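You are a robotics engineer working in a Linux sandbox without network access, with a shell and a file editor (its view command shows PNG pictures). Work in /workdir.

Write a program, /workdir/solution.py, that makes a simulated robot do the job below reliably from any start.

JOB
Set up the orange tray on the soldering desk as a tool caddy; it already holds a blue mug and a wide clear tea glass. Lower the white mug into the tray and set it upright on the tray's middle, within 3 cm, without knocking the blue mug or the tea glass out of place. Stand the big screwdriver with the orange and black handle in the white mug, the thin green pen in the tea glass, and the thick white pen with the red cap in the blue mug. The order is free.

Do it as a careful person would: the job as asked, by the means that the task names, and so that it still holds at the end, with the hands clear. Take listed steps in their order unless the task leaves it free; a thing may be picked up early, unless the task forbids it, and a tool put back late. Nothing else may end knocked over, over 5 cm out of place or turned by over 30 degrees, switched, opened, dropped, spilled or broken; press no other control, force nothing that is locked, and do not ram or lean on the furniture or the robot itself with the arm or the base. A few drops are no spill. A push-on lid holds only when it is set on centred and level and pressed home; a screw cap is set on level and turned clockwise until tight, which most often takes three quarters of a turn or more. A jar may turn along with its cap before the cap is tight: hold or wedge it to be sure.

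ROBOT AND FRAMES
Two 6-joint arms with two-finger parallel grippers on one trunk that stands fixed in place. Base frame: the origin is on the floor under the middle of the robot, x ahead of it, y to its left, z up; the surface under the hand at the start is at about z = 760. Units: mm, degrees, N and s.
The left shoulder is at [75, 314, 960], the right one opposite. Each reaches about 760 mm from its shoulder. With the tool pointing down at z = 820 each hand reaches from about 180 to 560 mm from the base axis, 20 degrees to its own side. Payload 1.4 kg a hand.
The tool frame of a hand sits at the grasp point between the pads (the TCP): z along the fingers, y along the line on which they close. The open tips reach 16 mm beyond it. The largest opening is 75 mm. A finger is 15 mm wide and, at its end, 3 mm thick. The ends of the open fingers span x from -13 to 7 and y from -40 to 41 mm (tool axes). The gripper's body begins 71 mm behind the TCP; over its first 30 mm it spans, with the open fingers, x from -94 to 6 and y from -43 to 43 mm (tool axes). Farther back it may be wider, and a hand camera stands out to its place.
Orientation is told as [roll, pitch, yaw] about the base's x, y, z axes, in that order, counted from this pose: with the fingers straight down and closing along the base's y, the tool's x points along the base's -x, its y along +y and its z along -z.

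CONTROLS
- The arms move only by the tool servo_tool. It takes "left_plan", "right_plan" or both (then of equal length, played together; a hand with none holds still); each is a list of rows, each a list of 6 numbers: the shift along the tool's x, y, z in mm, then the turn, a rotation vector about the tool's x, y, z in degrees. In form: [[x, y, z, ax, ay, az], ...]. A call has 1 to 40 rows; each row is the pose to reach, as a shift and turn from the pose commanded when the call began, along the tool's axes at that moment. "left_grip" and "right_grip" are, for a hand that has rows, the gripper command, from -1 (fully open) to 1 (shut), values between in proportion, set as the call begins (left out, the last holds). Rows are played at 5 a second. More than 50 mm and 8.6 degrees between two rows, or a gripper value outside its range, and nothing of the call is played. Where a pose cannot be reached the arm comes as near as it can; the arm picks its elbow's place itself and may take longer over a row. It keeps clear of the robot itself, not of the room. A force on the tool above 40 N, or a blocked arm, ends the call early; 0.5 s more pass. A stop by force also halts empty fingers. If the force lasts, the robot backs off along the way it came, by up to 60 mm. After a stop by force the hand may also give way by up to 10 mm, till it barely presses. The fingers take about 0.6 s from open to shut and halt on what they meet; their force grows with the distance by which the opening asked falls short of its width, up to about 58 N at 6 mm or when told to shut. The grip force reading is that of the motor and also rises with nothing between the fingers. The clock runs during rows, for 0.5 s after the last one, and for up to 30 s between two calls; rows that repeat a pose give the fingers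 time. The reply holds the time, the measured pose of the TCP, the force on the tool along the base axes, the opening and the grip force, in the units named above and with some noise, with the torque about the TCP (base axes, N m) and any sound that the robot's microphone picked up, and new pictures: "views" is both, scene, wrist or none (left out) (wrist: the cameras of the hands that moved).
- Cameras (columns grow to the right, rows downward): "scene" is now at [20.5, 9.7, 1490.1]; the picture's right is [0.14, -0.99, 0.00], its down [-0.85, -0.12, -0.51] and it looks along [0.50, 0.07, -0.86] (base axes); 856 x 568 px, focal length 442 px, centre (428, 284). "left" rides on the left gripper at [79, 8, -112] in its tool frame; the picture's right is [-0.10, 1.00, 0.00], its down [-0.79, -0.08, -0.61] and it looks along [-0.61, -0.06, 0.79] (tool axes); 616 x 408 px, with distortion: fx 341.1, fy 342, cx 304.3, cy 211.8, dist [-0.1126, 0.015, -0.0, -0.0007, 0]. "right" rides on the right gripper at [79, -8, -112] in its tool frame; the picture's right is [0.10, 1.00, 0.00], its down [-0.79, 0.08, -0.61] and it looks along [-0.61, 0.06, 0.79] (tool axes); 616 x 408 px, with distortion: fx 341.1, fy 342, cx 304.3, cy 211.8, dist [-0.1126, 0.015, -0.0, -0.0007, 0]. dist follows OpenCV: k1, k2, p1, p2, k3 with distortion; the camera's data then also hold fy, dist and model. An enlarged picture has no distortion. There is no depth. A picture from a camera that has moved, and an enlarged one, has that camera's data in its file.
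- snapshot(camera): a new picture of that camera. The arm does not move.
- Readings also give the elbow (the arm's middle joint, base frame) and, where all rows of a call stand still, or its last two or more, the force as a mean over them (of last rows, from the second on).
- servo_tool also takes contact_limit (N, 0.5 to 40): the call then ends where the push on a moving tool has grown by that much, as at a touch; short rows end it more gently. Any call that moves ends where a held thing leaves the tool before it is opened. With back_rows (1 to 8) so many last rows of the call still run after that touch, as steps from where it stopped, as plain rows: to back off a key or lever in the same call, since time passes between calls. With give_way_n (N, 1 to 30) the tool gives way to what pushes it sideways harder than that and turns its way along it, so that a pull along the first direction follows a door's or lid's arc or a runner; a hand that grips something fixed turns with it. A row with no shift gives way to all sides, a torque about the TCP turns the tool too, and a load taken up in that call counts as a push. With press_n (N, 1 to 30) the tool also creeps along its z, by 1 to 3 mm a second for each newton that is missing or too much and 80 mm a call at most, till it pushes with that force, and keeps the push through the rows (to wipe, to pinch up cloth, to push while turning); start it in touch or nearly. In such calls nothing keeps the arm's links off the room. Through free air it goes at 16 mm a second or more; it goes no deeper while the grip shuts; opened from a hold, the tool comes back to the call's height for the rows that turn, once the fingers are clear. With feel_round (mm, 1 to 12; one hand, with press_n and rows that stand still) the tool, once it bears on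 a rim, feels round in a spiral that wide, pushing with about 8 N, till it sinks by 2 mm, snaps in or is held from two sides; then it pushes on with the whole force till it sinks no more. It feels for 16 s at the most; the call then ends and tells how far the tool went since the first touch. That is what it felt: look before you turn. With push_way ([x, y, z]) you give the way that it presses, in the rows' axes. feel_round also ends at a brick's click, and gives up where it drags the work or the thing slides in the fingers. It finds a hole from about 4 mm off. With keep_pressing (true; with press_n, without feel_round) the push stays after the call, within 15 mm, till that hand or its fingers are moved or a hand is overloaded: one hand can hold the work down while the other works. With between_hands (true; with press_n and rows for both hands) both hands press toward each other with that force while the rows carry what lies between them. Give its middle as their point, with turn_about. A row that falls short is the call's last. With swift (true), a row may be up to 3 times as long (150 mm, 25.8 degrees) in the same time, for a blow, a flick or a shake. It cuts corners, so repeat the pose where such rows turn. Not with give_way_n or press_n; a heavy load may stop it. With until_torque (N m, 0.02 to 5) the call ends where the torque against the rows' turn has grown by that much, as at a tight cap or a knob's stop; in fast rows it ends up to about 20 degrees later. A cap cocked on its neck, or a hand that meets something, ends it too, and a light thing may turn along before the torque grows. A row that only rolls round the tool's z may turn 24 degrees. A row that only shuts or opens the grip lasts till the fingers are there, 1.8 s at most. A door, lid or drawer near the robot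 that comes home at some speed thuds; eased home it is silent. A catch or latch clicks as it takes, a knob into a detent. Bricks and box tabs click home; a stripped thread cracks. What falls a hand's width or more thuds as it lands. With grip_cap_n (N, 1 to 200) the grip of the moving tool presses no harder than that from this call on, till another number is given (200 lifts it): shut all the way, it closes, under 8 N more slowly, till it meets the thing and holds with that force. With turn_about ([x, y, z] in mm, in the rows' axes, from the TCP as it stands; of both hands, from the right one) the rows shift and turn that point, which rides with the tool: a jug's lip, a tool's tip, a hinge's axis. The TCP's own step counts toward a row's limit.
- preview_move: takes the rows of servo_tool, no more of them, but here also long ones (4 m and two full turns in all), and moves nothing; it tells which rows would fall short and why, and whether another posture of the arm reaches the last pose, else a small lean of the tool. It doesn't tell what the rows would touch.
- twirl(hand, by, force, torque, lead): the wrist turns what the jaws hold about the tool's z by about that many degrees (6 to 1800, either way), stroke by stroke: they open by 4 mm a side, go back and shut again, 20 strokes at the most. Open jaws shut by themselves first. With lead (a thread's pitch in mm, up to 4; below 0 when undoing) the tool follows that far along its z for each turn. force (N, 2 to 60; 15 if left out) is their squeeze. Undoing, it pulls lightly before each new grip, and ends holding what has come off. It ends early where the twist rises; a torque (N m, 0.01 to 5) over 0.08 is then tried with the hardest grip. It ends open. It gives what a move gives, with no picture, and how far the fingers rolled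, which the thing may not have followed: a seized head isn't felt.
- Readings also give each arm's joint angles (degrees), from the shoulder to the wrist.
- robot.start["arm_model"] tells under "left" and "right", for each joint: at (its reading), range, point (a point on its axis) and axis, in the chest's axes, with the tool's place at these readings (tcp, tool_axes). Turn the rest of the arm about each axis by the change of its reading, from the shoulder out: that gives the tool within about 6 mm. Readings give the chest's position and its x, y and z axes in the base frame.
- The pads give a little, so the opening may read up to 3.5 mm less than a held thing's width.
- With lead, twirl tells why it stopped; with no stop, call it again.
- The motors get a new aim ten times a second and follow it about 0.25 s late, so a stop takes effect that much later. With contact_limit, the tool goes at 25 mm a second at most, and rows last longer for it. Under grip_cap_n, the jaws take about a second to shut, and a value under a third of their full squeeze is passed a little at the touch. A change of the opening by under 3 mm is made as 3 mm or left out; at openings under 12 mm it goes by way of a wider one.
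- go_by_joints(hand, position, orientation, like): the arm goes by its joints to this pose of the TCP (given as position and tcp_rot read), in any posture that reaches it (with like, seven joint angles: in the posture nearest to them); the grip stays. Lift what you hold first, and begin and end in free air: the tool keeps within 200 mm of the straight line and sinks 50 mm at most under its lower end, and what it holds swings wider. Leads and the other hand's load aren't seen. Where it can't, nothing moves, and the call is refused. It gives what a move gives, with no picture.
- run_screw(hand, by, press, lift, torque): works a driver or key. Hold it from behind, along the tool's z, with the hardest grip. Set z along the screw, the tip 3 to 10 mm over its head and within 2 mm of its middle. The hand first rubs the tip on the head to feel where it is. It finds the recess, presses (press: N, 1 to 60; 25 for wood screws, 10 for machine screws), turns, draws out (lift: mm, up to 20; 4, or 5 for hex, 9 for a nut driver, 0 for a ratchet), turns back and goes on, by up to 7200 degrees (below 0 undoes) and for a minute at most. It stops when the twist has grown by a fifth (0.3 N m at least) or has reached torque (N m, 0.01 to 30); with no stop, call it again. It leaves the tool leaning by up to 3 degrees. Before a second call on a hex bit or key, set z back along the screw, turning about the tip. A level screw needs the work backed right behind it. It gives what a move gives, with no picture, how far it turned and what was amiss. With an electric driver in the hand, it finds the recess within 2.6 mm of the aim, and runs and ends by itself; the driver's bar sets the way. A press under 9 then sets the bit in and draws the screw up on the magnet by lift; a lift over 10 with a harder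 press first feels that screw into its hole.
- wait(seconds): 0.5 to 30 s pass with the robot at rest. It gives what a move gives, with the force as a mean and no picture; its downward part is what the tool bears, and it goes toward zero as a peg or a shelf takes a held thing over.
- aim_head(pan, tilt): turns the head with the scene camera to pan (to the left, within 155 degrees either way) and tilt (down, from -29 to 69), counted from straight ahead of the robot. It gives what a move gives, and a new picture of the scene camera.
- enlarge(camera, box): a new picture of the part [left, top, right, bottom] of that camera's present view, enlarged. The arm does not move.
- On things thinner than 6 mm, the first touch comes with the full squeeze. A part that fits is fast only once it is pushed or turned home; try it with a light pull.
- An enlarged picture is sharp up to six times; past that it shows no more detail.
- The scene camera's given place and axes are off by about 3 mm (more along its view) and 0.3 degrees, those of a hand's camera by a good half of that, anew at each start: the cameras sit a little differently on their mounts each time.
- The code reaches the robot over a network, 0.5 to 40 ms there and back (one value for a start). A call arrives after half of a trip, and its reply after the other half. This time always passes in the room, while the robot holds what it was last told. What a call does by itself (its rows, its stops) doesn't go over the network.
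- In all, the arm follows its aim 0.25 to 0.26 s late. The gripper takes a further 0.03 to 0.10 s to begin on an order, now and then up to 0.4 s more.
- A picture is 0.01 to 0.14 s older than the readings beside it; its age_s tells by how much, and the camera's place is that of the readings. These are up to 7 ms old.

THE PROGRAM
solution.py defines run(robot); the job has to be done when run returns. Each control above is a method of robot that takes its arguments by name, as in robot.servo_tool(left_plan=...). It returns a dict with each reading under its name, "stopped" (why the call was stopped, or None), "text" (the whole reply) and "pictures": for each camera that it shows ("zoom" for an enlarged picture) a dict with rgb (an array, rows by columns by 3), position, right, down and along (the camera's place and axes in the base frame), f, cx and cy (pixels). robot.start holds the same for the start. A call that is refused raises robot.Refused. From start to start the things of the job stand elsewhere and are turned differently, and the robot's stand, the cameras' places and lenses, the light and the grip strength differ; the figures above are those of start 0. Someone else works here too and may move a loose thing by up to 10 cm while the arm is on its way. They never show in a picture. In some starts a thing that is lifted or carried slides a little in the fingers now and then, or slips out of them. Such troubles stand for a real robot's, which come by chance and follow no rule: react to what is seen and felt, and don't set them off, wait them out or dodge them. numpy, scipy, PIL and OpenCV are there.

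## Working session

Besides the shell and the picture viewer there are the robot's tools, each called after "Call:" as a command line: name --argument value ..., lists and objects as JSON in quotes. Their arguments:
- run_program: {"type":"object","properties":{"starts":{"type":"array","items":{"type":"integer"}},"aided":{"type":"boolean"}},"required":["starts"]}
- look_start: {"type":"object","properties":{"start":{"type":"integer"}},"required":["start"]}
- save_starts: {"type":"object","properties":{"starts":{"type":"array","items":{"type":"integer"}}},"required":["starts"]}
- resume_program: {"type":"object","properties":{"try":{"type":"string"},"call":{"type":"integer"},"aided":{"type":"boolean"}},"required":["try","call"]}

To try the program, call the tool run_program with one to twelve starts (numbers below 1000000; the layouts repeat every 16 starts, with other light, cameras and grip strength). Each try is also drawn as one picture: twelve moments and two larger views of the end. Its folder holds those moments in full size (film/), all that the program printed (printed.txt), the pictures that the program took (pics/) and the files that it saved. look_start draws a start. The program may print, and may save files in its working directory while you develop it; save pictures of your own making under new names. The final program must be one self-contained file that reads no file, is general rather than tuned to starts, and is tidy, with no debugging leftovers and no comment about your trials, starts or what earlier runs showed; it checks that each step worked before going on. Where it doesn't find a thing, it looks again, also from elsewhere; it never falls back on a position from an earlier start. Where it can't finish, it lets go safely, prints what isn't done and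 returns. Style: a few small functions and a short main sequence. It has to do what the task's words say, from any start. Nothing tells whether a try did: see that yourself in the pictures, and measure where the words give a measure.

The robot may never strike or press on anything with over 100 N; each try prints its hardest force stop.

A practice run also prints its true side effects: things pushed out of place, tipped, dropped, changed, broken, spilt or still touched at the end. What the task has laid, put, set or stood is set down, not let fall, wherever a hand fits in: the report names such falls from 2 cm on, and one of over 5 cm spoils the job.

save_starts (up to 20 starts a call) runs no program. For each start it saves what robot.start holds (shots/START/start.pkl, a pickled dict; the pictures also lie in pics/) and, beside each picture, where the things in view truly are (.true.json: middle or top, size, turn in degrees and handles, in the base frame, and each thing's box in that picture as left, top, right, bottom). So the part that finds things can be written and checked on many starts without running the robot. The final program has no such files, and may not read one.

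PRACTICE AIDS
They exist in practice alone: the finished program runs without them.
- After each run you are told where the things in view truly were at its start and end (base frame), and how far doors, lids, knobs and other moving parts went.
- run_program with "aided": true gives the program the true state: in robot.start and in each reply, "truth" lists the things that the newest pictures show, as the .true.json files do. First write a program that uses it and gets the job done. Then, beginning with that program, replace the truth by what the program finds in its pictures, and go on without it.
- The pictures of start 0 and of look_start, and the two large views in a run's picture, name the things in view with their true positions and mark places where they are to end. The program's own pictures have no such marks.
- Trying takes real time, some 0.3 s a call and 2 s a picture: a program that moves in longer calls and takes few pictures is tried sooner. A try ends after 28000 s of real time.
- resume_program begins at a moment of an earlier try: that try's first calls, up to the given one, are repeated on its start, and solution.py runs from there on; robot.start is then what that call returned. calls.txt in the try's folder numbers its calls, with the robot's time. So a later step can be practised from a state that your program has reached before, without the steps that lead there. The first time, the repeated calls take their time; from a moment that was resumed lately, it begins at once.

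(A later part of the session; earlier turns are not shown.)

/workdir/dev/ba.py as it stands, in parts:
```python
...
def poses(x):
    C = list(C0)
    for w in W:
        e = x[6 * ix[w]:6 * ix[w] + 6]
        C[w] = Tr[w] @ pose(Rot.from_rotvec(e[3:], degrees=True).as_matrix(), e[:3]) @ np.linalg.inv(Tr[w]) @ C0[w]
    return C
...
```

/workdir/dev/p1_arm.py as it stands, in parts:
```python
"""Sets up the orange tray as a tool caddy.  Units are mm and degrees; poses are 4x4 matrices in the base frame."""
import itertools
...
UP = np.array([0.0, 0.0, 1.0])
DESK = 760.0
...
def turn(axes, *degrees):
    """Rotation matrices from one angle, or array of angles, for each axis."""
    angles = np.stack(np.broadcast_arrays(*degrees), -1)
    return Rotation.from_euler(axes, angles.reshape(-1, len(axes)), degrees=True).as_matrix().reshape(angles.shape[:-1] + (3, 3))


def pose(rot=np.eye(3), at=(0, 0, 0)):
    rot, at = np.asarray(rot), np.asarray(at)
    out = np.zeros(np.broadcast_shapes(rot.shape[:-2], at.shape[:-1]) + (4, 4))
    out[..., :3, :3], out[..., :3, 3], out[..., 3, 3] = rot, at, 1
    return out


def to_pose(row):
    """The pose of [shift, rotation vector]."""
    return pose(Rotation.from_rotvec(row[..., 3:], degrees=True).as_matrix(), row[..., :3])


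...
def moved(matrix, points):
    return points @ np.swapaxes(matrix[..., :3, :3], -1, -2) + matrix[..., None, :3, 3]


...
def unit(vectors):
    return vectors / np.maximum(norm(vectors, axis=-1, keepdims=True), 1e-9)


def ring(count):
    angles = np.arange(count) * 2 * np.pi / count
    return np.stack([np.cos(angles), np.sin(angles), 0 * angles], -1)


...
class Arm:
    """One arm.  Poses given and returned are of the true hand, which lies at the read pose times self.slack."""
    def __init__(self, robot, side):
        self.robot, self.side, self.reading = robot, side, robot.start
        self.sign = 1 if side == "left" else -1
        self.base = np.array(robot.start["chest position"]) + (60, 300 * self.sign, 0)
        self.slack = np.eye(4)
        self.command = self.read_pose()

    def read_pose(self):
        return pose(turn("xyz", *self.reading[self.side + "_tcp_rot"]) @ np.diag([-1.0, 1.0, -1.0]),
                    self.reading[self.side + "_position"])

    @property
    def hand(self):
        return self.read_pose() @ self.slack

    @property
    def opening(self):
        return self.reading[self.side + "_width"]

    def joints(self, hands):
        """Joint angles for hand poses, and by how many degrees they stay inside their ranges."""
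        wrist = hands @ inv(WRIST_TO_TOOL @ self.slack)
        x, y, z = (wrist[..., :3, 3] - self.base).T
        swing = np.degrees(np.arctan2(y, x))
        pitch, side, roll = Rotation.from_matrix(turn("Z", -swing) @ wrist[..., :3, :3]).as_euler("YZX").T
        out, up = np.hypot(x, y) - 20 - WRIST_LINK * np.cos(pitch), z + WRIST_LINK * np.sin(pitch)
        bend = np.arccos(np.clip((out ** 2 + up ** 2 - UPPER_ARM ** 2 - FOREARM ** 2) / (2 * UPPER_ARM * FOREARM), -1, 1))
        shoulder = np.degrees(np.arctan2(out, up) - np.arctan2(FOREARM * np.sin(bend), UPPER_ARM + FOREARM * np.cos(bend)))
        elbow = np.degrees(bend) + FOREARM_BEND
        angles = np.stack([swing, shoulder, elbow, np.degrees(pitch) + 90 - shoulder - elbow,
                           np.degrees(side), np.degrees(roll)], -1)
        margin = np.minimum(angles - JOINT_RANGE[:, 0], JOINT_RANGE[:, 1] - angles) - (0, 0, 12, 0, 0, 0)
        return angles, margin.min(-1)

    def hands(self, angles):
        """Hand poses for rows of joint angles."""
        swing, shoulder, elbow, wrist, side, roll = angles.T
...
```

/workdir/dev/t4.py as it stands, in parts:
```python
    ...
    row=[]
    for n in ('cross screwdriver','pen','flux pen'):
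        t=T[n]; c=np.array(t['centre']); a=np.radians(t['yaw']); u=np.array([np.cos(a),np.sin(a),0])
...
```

View /workdir/pics/a.png

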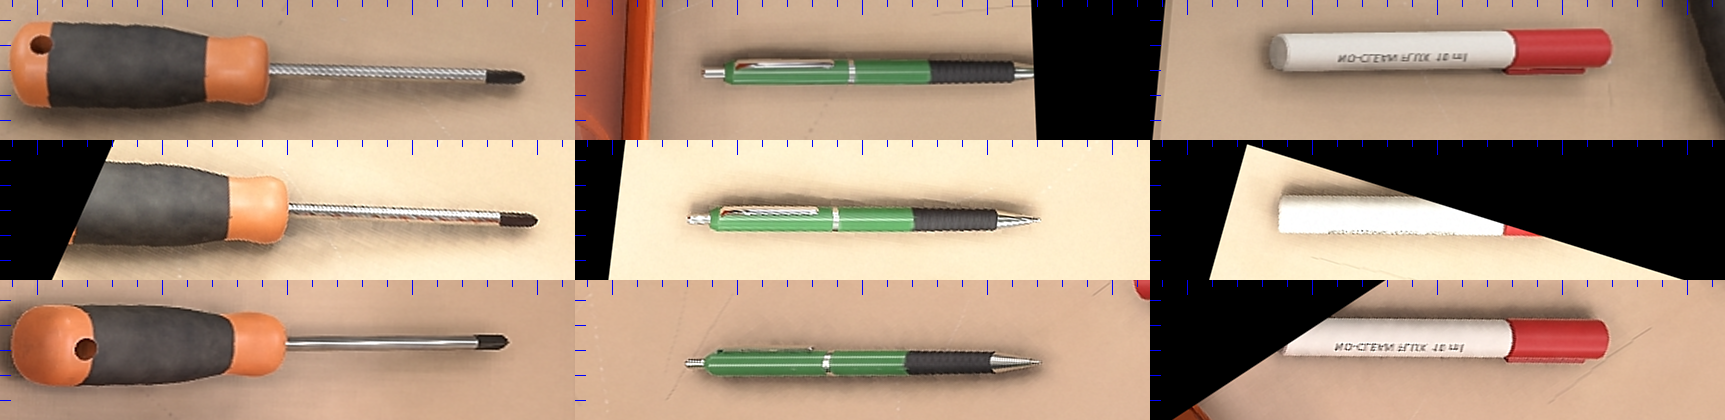

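```bash
cd /workdir/dev && cat > p2_see.py <<'EOF'


# ---------------------------------------------------------------- what the things look like

COLOURS = ORANGE, RED, GREEN, BLUE, WHITE, DARK, STEEL, LINE = range(8)


class Round:
    """A thing that is round about its z axis: rows of (z, radius, colour from here on)."""

    def __init__(self, name, profile, key, rest=None, grips=()):
        self.name, self.key, self.rest, self.grips = name, key, rest, grips
        self.z, self.r, colours = (np.array(column) for column in zip(*profile))
        self.length = self.z[-1]
        marks = []  # z, angle round the axis, way along it, whether it is a seam between two colours, colour
        for z in np.linspace(3, self.length - 3, 24):
            marks += [(z, side, 0, 0, colours[np.searchsorted(self.z, z) - 1]) for side in (-90, 90)]
        for i, z in enumerate(self.z):
            if i in (0, len(profile) - 1):
                marks += [(z, angle, 1 if i else -1, 0, colours[i]) for angle in self.arc(i)]
            elif colours[i] != colours[i - 1]:
                marks += [(z, angle, way, 1, colours[i - (way > 0)]) for angle in self.arc(i) for way in (-1, 1)]
        self.marks = np.array(marks).T

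    def arc(self, row):
        return np.linspace(-80, 80, 25) if self.r[row] > 25 else (-25, 0, 25)

    def radius(self, z):
        return np.interp(z, self.z, self.r)

    def outline(self, poses, eye, gap):
        """For each pose: points just inside the edges seen from the eye, points just outside, and the inner colours."""
        z, angle, way, seam, colours = self.marks
        axis = poses[:, None, :3, 2]
        middle = poses[:, None, :3, 3] + z[:, None] * axis
        sight = middle - eye
        slant = (sight * axis).sum(-1, keepdims=True)
        away = sight - slant * axis
        side, onward = unit(np.cross(axis, away)), unit(axis - slant * unit(sight) / norm(sight, axis=-1, keepdims=True))
        r, cos, sin, way = (column[:, None] for column in (self.radius(z), np.cos(np.radians(angle)), np.sin(np.radians(angle)), way))
        r = np.where(way == 0, r / np.sqrt(np.maximum(1 - (r / norm(away, axis=-1, keepdims=True)) ** 2, 0.5)), r)
        bulge = np.where(seam[:, None] > 0, -1, -way * np.sign(slant))
        edge = middle + r * (sin * side + cos * bulge * unit(away))
        normal = unit(np.where(seam[:, None] > 0, 0, sin) * side + cos * way * onward)
        return edge - np.where(way == 0, np.minimum(gap, r), gap) * normal, edge + gap * normal, colours.astype(int)

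    def skin(self):
        """Points on the surface."""
        z = np.repeat(np.linspace(0, self.length, int(self.length / 18) + 1), 12)
        return np.resize(ring(12), (len(z), 3)) * self.radius(z)[:, None] + z[:, None] * UP


class Outline:
    """A thing known by fixed edges: their points, their outward normals and the colour within."""

    def __init__(self, name, points, normals, colour):
        self.name, self.points, self.normals, self.colour = name, points, normals, colour

    def outline(self, poses, eye, gap):
        inner = self.points if self.colour == LINE else self.points - gap * self.normals
        return moved(poses, inner), moved(poses, self.points + gap * self.normals), np.full(len(inner), self.colour)


TRAY_HALF, TRAY_HEIGHT, TRAY_FLOOR = np.array([149.0, 139.0, 0.0]), 60.0, 3.0
CUP_RADIUS, MUG_HEIGHT, GLASS_HEIGHT = 39.0, 95.0, 92.0


def tray_edges():
    sides = [(normal, np.cross(UP, normal)) for normal in ring(4)]
    rows = [((normal + share * along) * TRAY_HALF + height * UP, normal) for normal, along in sides
            for share in np.linspace(-0.95, 0.95, 20) for height in (0, TRAY_HEIGHT)]
    return np.array(rows).swapaxes(0, 1)


TRAY = Outline("orange tray", *tray_edges(), ORANGE)
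GLASS = Outline("tea glass", np.tile(ring(40) * 38.7 + GLASS_HEIGHT * UP, (2, 1)), np.vstack([ring(40), -ring(40)]) * 2, LINE)
HANDLE = Outline("handle", np.array([(x, y, z) for x, z in ((50, 80), (56, 79), (62, 75), (67, 69), (70, 61)) for y in (-6, 6)]),
                 np.tile([(0, -1, 0), (0, 1, 0)], (5, 1)), WHITE)
WHITE_MUG = Round("white mug", [(0, 38, WHITE), (5, 39, WHITE), (95, 39, WHITE)], key=(50, WHITE))
BLUE_MUG = Round("blue mug", [(0, 38, BLUE), (5, 39, BLUE), (93, 39, WHITE), (95, 38, WHITE)], key=(40, BLUE))
# rest: the heights of the axis' two ends when lying; grips: (place on the axis, whether the end at z = 0 goes down)
SCREWDRIVER = Round("screwdriver", [(0, 2, DARK), (15, 2.7, STEEL), (102, 2.7, ORANGE), (106, 12, ORANGE), (125, 13, DARK),
                                    (150, 16.5, DARK), (186, 16.5, ORANGE), (198, 14, ORANGE), (204, 7, ORANGE)],
                    key=(155, DARK), rest=(8, 18), grips=[(155, True)])
GREEN_PEN = Round("green pen", [(0, 1, STEEL), (18, 4.5, DARK), (51, 5, GREEN), (132, 5, STEEL), (134, 2, STEEL), (142, 2, STEEL)],
                  key=(90, GREEN), rest=(5, 5), grips=[(116, True), (28, False)])
WHITE_PEN = Round("white pen", [(0, 7.3, WHITE), (90, 7.5, RED), (128, 7.7, RED)],
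                  key=(109, RED), rest=(7.5, 7.5), grips=[(112, True), (16, False)])


# ---------------------------------------------------------------- pictures

def ramp(values, low, high):
    return np.clip((values - low) / (high - low), 0, 1)


def colour_maps(rgb):
    """How well each pixel fits each colour, from 0 to 1.  The desk's own colour serves as the white balance."""
    logs = np.log(cv2.GaussianBlur(rgb.astype(np.float32), (0, 0), 0.7) + 12)
    red, blue, light = logs[..., 0] - logs[..., 1], logs[..., 2] - logs[..., 1], logs.max(-1)
    beige = (red > 0.03) & (red < 0.35) & (blue < -0.06) & (blue > -0.4) & (light > 4.7)
    desk = [np.median(each[beige]) for each in (red, blue, light)] if beige.mean() > 0.01 else (0.18, -0.17, 5.35)
    red, blue, light = red - desk[0], blue - desk[1], light - desk[2]
    warm = red - blue
    maps = np.zeros((len(COLOURS),) + red.shape, np.float32)
    maps[RED] = ramp(red, 0.35, 0.7) * ramp(blue, -0.1, 0.1)
    maps[ORANGE] = ramp(warm, 0.2, 0.55) * ramp(red, 0.1, 0.25) * (1 - maps[RED])
    maps[GREEN] = ramp(-red, 0.22, 0.45) * ramp(-blue, -0.15, 0.0)
    maps[BLUE] = ramp(blue, 0.35, 0.6) * (1 - maps[RED])
    plain = 1 - maps.max(0)
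    maps[DARK] = plain * ramp(-light, 0.5, 0.9)
    maps[WHITE] = plain * ramp(-light, 1.0, 0.6) * (0.3 + 0.7 * ramp(-warm, 0.04, 0.18))
    maps[STEEL] = plain * np.maximum(ramp(-warm, 0.04, 0.18), ramp(-light, 0.2, 0.5))
    maps[LINE] = ramp(cv2.morphologyEx(logs[..., 0], cv2.MORPH_BLACKHAT, np.ones((9, 9))), 0.03, 0.4)
    return maps


def hand_points(opening):
    """Points on the two fingers and on the rest of the hand, in the tool's frame."""
    blade = [(6, 16), (-6, 16), (6, -10), (-28, -10), (6, -35), (-53, -35), (6, -65), (-50, -60), (-100, -58)]
    fingers = [[(x, side * (opening / 2 + out * (8 - 0.3 * z)), z) for x, z in blade for out in (0, 1)] for side in (-1, 1)]
    body = [(x, y, z) for x in (6, -45, -98) for y in (-48, 0, 48) for z in (-71, -95)]
    camera = [(x, y, z) for x, z in ((101, -119), (86, -104), (71, -119), (86, -134), (40, -115)) for y in (-20, 20)]
    return np.array(fingers), np.vstack([body, camera, ring(8) * 70 + (-44, 0, -165)])


class View:
    """A picture with its camera.  For a hand's camera, give the arm: it corrects the camera's place and hides the fingers."""

    def __init__(self, picture, arm=None):
        self.picture, self.maps = picture, colour_maps(picture["rgb"])
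        self.camera = pose(np.array([picture["right"], picture["down"], picture["along"]]).T, picture["position"])
        self.clear = np.ones(self.maps.shape[1:], np.float32)
        if arm:
            self.camera = arm.hand @ inv(arm.read_pose()) @ self.camera
            fingers, rest = hand_points(arm.opening)
            for part in (*fingers, rest[:18:2] * (1, 1.5, 1)):
                corners = self.pixels(moved(arm.hand, part)).astype(np.int32)
                cv2.fillConvexPoly(self.clear, cv2.convexHull(corners), 0)
            self.clear = cv2.erode(self.clear, np.ones((9, 9)))
        self.eye = self.camera[:3, 3]

    def pixels(self, points):
        seen = (points - self.eye) @ self.camera[:3, :3]
        flat = seen[..., :2] / np.maximum(seen[..., 2:], 1)
        k1, k2 = self.picture.get("dist", (0, 0))[:2]
        square = np.minimum((flat ** 2).sum(-1, keepdims=True), 3)
        focal = self.picture["f"], self.picture.get("fy", self.picture["f"])
        return flat * (1 + k1 * square + k2 * square ** 2) * focal + (self.picture["cx"], self.picture["cy"])

    def read(self, image, points):
        """The image's values at a table of points, 0 outside it."""
        return cv2.remap(image, self.pixels(points).astype(np.float32), None, cv2.INTER_LINEAR)

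    def contrast(self, shape, poses, gap=2.0):
        """For each pose and edge point: how much more of the right colour lies inside than outside, and whether it shows."""
        inner, outer, colours = shape.outline(poses, self.eye, gap)
        contrast = np.zeros(inner.shape[:2])
        for colour in set(colours):
            these = colours == colour
            contrast[:, these] = self.read(self.maps[colour], inner[:, these]) - self.read(self.maps[colour], outer[:, these])
        shown = self.read(self.clear, inner) * self.read(self.clear, outer)
        return contrast * shown, shown

    def score(self, shape, poses, gap=2.0):
        contrast, shown = self.contrast(shape, poses, gap)
        return contrast.sum(1) / np.maximum(0.5 * shown.sum(1) + 0.5 * shown.shape[1], 1)

    def match(self, shape, place):
        """The mean contrast over the part of the outline that shows."""
        contrast, shown = self.contrast(shape, place[None])
        return contrast.sum() / max(shown.sum(), 0.15 * shown.size)


def optimise(score, spread):
    """The offsets, of about the given spread, with the best score(offsets, gap), by ever narrower sampling."""
    random, spread = np.random.default_rng(0), np.array(spread, float)
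    kept, best = np.zeros((0, len(spread))), random.standard_normal((400, len(spread)))
    for step, gap in enumerate(np.geomspace(4.5, 1.5, 16)):
        cover = 1.3 * np.cov(best.T) + 1e-6 * np.eye(len(spread))
        tried = np.vstack([kept, random.multivariate_normal(best.mean(0), cover, 500 if step else 2500)])
        best = tried[np.argsort(0.003 * (tried ** 2).sum(1) - score(tried * spread, gap))[:40]]
        kept = best[:10]
    return best.mean(0) * spread


def nudged(place, offsets, pivot):
    """A pose shifted and turned, along and about the pivot's axes."""
    return pivot @ to_pose(offsets) @ inv(pivot) @ place


def refine(view, shape, place, spread):
    """Fits a pose to a picture; spread is the doubt in its shift and turn along the base axes."""
    pivot = pose(at=moved(place, UP[None] * getattr(shape, "length", 0) / 2)[0])
    return nudged(place, optimise(lambda rows, gap: view.score(shape, nudged(place, rows, pivot), gap), spread), pivot)


def grid(middle, half, step, z):
    x, y = (np.arange(-h, h + 1, step) + m for m, h in zip(middle, half))
    return np.stack(np.broadcast_arrays(x[:, None], y, z), -1)


def best_fit(view, shape, places, spread, least):
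    """Refines the most likely of many poses, and returns the best if it matches well enough."""
    if len(places) == 0:
        return None
    scores = np.concatenate([view.score(shape, part, 4.0) for part in np.array_split(places, len(places) // 3000 + 1)])
    fits = []
    for _ in range(3):
        start = places[scores.argmax()]
        fits.append(refine(view, shape, start, spread))
        scores[norm(places[:, :3, 3] - start[:3, 3], axis=1) < 25] = -1
    fit = max(fits, key=lambda place: view.score(shape, place[None])[0])
    return fit if view.match(shape, fit) > least else None


def lying(stick, at, heading):
    """The pose of a stick that lies with its middle over a point; its x axis points up."""
    slope = np.degrees((stick.rest[1] - stick.rest[0]) / stick.length)
    middle = np.asarray(at) * (1, 1, 0) + (DESK + np.mean(stick.rest)) * UP
    return pose(turn("ZYZ", heading, 90 - slope, 180), middle) @ pose(at=-stick.length / 2 * UP)


def find_stick(view, stick, middle, half):
    z, colour = stick.key
    spots = grid(middle, half, 5 if stick.radius(z) < 10 else 9, DESK + stick.rest[1])
    spots = spots[view.read(view.maps[colour], spots) > 0.5]
    places = lying(stick, spots[:, None], np.arange(0, 360, 8)) @ pose(at=(stick.length / 2 - z) * UP)
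    return best_fit(view, stick, places.reshape(-1, 4, 4), (5, 5, 0, 0, 0, 4), 0.4)


def find_mug(view, mug, middle, half, floor):
    z, colour = mug.key
    spots = grid(middle, half, 5, floor)
    spots = spots[view.read(view.maps[colour], spots + z * UP) > 0.4]
    return best_fit(view, mug, pose(at=spots), (4, 4, 0, 0, 0, 0), 0.3)


def turn_to_handle(view, mug):
    """The mug's pose with x toward its handle.  A handle that does not stand out faces the camera."""
    places = mug @ pose(turn("Z", np.arange(0, 360, 4)))
    scores = view.score(HANDLE, places, 3.0)
    return places[scores.argmax() if scores.max() > 0.15 else (places[:, :3, 0] @ (view.eye - mug[:3, 3])).argmax()]


def find_tray(view):
    spots = grid((550, 0), (250, 450), 10, DESK)
    filled = cv2.blur(view.read(view.maps[ORANGE], spots + 30 * UP), (27, 29))
    places = pose(turn("Z", np.arange(-88, 90, 8)), spots.reshape(-1, 3)[np.argsort(-filled.ravel())[:60], None])
    return best_fit(view, TRAY, places.reshape(-1, 4, 4), (8, 8, 0, 0, 0, 4), 0.2)


def find_glass(view, tray):
    spots = moved(tray, grid((0, 0), TRAY_HALF[:2] - 30, 2, TRAY_FLOOR)).reshape(-1, 3)
    return best_fit(view, GLASS, pose(at=spots), (1.5, 1.5, 0, 0, 0, 0), 0.2)
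EOF
cat > dbg.py <<'EOF'
import pickle, json, time
np.set_printoptions(precision=1, suppress=True, linewidth=170)
def draw(view, items, img=None):
    im = view.picture['rgb'].copy() if img is None else img
    if img is None: im[view.clear < .5] = im[view.clear < .5] // 2 + (0, 0, 90)
    for shape, place, *col in items:
        if place is None: continue
        a, b, c = shape.outline(place[None], view.eye, 0.01)
        for u, v in view.pixels(a[0]):
            if abs(u) < 5000 and abs(v) < 5000: cv2.circle(im, (int(u * 16), int(v * 16)), 20, col[0] if col else (0, 255, 255), -1, cv2.LINE_AA, 4)
    return im
PAL = np.array([(255, 128, 0), (255, 0, 0), (0, 255, 0), (0, 0, 255), (255, 255, 255), (160, 0, 200), (0, 0, 0), (0, 0, 0)])
def paint(view): return np.clip(np.tensordot(view.maps, PAL, (0, 0)), 0, 255).astype(np.uint8)
def sheet(ims, name, cols=3, size=(616, 408)):
    ims = [cv2.resize(i, size, interpolation=cv2.INTER_AREA) for i in ims]
    ims += [ims[0] * 0] * (-len(ims) % cols)
    cv2.imwrite(f'/workdir/pics/{name}.png', np.vstack([np.hstack(ims[i:i + cols]) for i in range(0, len(ims), cols)])[..., ::-1])
def mid(shape, place): return moved(place, UP[None] * shape.length / 2)[0]
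EOF
cat > t5.py <<'EOF'
for f in ('p1_arm.py','p2_see.py','dbg.py'): exec(open(f).read())
ims=[]
for s in range(16):
    st=pickle.load(open(f'../shots/{s}/start.pkl','rb')); v=View(st['pictures']['scene']); t0=time.time()
    TT=json.load(open(f'../shots/{s}/pics/000_scene.true.json'))['things']; T={}
    for t in TT: T.setdefault(t['name'],t)
    tray=find_tray(v); c=np.array(T['dispatch tray']['top'])
    out=[f'{s} tray {(tray[:3,3]-c)[:2]} {np.degrees(np.arctan2(tray[1,0],tray[0,0])):.1f} {v.match(TRAY,tray):.2f}']
    items=[(TRAY,tray)]
    for sh,p,tr in ((BLUE_MUG,find_mug(v,BLUE_MUG,tray[:2,3],(150,150),763),c+(0,97,0)),(GLASS,find_glass(v,tray),c+(9,-99,0)),(WHITE_MUG,find_mug(v,WHITE_MUG,(480,350),(200,250),760),np.array(T['mug']['centre'])-(18,0,0))):
        out.append(f'{sh.name[:3]} '+('None' if p is None else f'{(p[:3,3]-tr)[:2]} {v.match(sh,p):.2f}')); items.append((sh,p))
    for sh,n in ((SCREWDRIVER,'cross screwdriver'),(GREEN_PEN,'pen'),(WHITE_PEN,'flux pen')):
        p=find_stick(v,sh,(520,-250),(230,250)); items.append((sh,p))
        out.append(f'{n[:3]} '+('None' if p is None else f'{(mid(sh,p)-T[n]["centre"])[:2]} {v.match(sh,p):.2f}'))
    print(' | '.join(out),round(time.time()-t0))
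log=pickle.load(open('../runs/003_start8/log.pkl','rb'))
class R: start=log[0][1]
for i in (3,5,7,-6,-1,8):
    t,r=log[i]; a=None
    if t!='zoom': a=Arm(R,t); a.reading=r
    v=View(r['pictures'][t],a); ims.append(paint(v)//(2-(v.clear[...,None]>0)).astype(np.uint8))
sheet(ims,'a')
EOF
export OPENBLAS_NUM_THREADS=1; python3 t5.py
```

```text
0 tray [-5.5 -3.9] 0.1 0.36 | blu [-0.9 -3. ] 0.38 | tea [-4.6 -2.4] 0.70 | whi [ 0.5 -1.6] 0.41 | cro [-3.8 -2.4] 0.49 | pen [-4.  -4.2] 0.44 | flu [-3.1 -3.2] 0.67 13Traceback (most recent call last):
  File "/workdir/dev/t5.py", line 8, in <module>
    out=[f'{s} tray {(tray[:3,3]-c)[:2]} {np.degrees(np.arctan2(tray[1,0],tray[0,0])):.1f} {v.match(TRAY,tray):.2f}']
                      ~~~~^^^^^^
TypeError: 'NoneType' object is not subscriptable
```

View /workdir/pics/a.png

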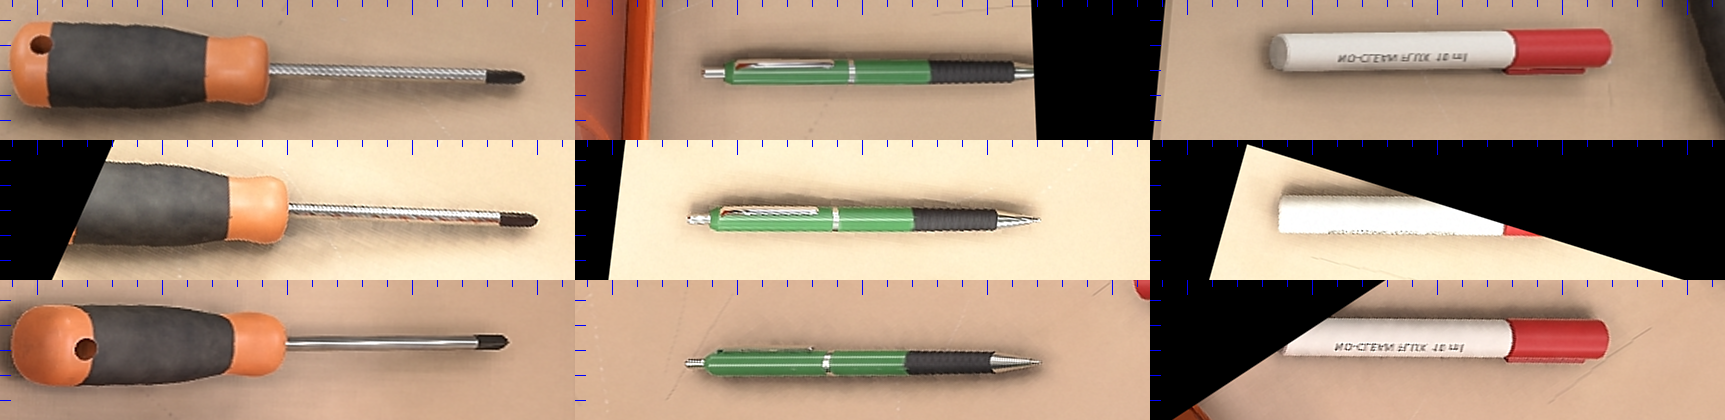

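```bash
cd /workdir/dev && cat > t6.py <<'EOF'
for f in ('p1_arm.py','p2_see.py','dbg.py'): exec(open(f).read())
ims=[]
for s in (1,10,12):
    st=pickle.load(open(f'../shots/{s}/start.pkl','rb')); v=View(st['pictures']['scene']); ims.append(paint(v)[100:440,170:680])
log=pickle.load(open('../runs/003_start8/log.pkl','rb'))
class R: start=log[0][1]
for i in (3,5,7,-6,-1,8):
    t,r=log[i]; a=None
    if t!='zoom': a=Arm(R,t); a.reading=r
    v=View(r['pictures'][t],a); ims.append(paint(v)//(2-(v.clear[...,None]>0)).astype(np.uint8))
sheet(ims,'a')
EOF
python3 t6.py
```

```text
Traceback (most recent call last):
  File "/workdir/dev/t6.py", line 10, in <module>
    v=View(r['pictures'][t],a); ims.append(paint(v)//(2-(v.clear[...,None]>0)).astype(np.uint8))
  File "<string>", line 138, in __init__
  File "<string>", line 144, in pixels
AttributeError: 'View' object has no attribute 'eye'
```

View /workdir/pics/a.png

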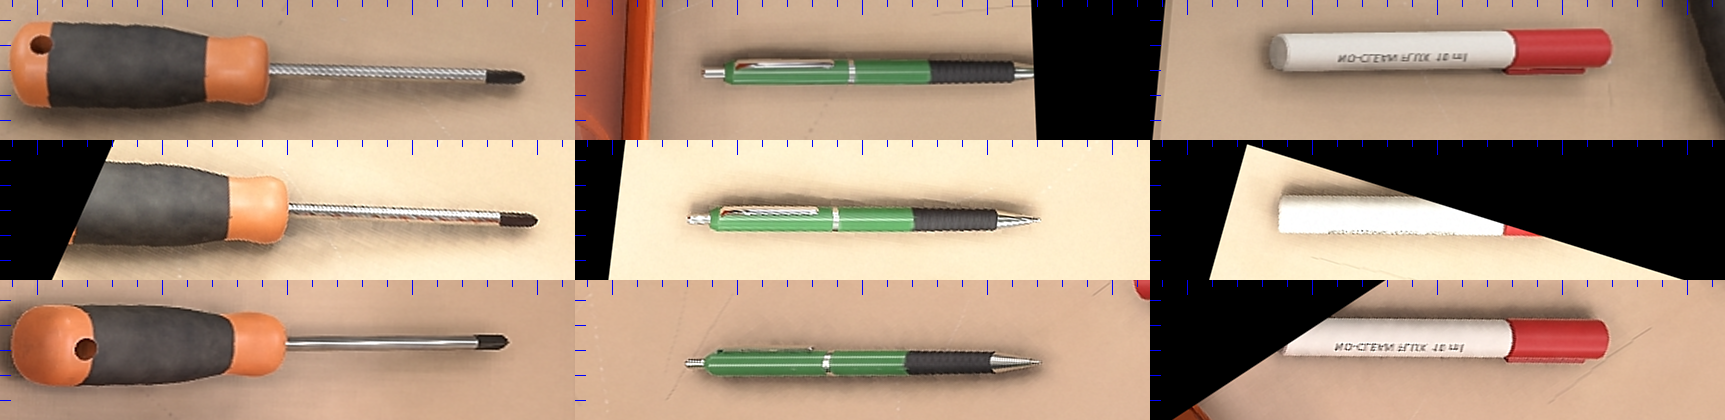

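```bash
cd /workdir/dev && python3 - <<'EOF'
s=open('p2_see.py').read()
a=s.index('        z, angle, way, seam, colours = self.marks'); b=s.index('    def skin(self)')
s=s[:a]+'''        z, angle, way, seam, colours = self.marks
        axis, sight = poses[:, :3, 2], poses[:, :3, 3] - eye
        away = sight - (sight * axis).sum(1, keepdims=True) * axis
        facing = pose(np.stack([unit(away), np.cross(axis, unit(away)), axis], -1), poses[:, :3, 3]).astype(np.float32)
        across, along = norm(away, axis=1, keepdims=True).astype(np.float32), (sight * axis).sum(1, keepdims=True).astype(np.float32) + z
        r, cos, sin, distance = self.radius(z).astype(np.float32), np.cos(angle), np.sin(angle), np.hypot(across, along)
        wide = r / np.sqrt(np.maximum(1 - (way == 0) * (r / across) ** 2, 0.5))
        edge = np.stack(np.broadcast_arrays(-r * cos * np.where(seam > 0, 1, way * np.sign(along)), wide * sin, z), -1)
        onward = way * np.where(seam > 0, 1, cos) / distance
        normal = np.stack(np.broadcast_arrays(-onward * along, sin * (1 - seam), onward * across), -1)
        inward = np.where(way == 0, np.minimum(r, gap), gap)[:, None]
        return moved(facing, edge - inward * normal), moved(facing, edge + gap * normal), colours.astype(int)

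'''+s[b:]
s=s.replace("self.marks = np.array(marks).T","self.marks = (np.array(marks) * (1, np.pi / 180, 1, 1, 1)).T.astype(np.float32)")
s=s.replace('''        if arm:
            self.camera = arm.hand @ inv(arm.read_pose()) @ self.camera
''','''        if arm:
            self.camera = arm.hand @ inv(arm.read_pose()) @ self.camera
''').replace('''        self.eye = self.camera[:3, 3]

    def pixels(self, points):
        seen = (points - self.eye) @ self.camera[:3, :3]
        flat = seen[..., :2] / np.maximum(seen[..., 2:], 1)
        k1, k2 = self.picture.get("dist", (0, 0))[:2]
        square = np.minimum((flat ** 2).sum(-1, keepdims=True), 3)
        focal = self.picture["f"], self.picture.get("fy", self.picture["f"])
        return flat * (1 + k1 * square + k2 * square ** 2) * focal + (self.picture["cx"], self.picture["cy"])

    def read(self, image, points):
        """The image's values at a table of points, 0 outside it."""
        return cv2.remap(image, self.pixels(points).astype(np.float32), None, cv2.INTER_LINEAR)
''','''
    @property
    def eye(self):
        return self.camera[:3, 3]

    def pixels(self, points):
        matrix, lens = inv(self.camera).astype(np.float32), self.picture
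        x, y, z = (matrix[:3, :3] @ points.reshape(-1, 3).astype(np.float32).T + matrix[:3, 3:]).reshape(3, *points.shape[:-1])
        x, y = x / np.maximum(z, 1), y / np.maximum(z, 1)
        k1, k2 = map(float, lens.get("dist", (0, 0))[:2])
        square = np.minimum(x * x + y * y, 3)
        bend = 1 + square * (k1 + k2 * square)
        return np.stack([x * bend * lens["f"] + lens["cx"], y * bend * lens.get("fy", lens["f"]) + lens["cy"]], -1).astype(np.float32)

    def read(self, image, points):
        """The image's values at a table of points, 0 outside it."""
        return cv2.remap(image, self.pixels(points), None, cv2.INTER_LINEAR)
''').replace('''        contrast = np.zeros(inner.shape[:2])
        for colour in set(colours):
            these = colours == colour
            contrast[:, these] = self.read(self.maps[colour], inner[:, these]) - self.read(self.maps[colour], outer[:, these])
        shown = self.read(self.clear, inner) * self.read(self.clear, outer)
        return contrast * shown, shown
''','''        pixels = self.pixels(np.vstack([inner, outer]))
        shown = np.prod(np.split(cv2.remap(self.clear, pixels, None, cv2.INTER_LINEAR), 2), axis=0)
        pixels[..., 1] += colours * len(self.clear)
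        inner, outer = np.split(cv2.remap(np.vstack(self.maps), pixels, None, cv2.INTER_LINEAR), 2)
        return (inner - outer) * shown, shown
''').replace("np.vstack(self.maps)","self.maps.reshape(-1, self.clear.shape[1])")
s=s.replace("for step, gap in enumerate(np.geomspace(4.5, 1.5, 16)):","for step, gap in enumerate(np.geomspace(4.5, 1.5, 14).tolist()):").replace("500 if step else 2500)","(1 if step else 5) * 80 * np.count_nonzero(spread))")
open('p2_see.py','w').write(s)
EOF
python3 t6.py
```

```text
(no output)
```

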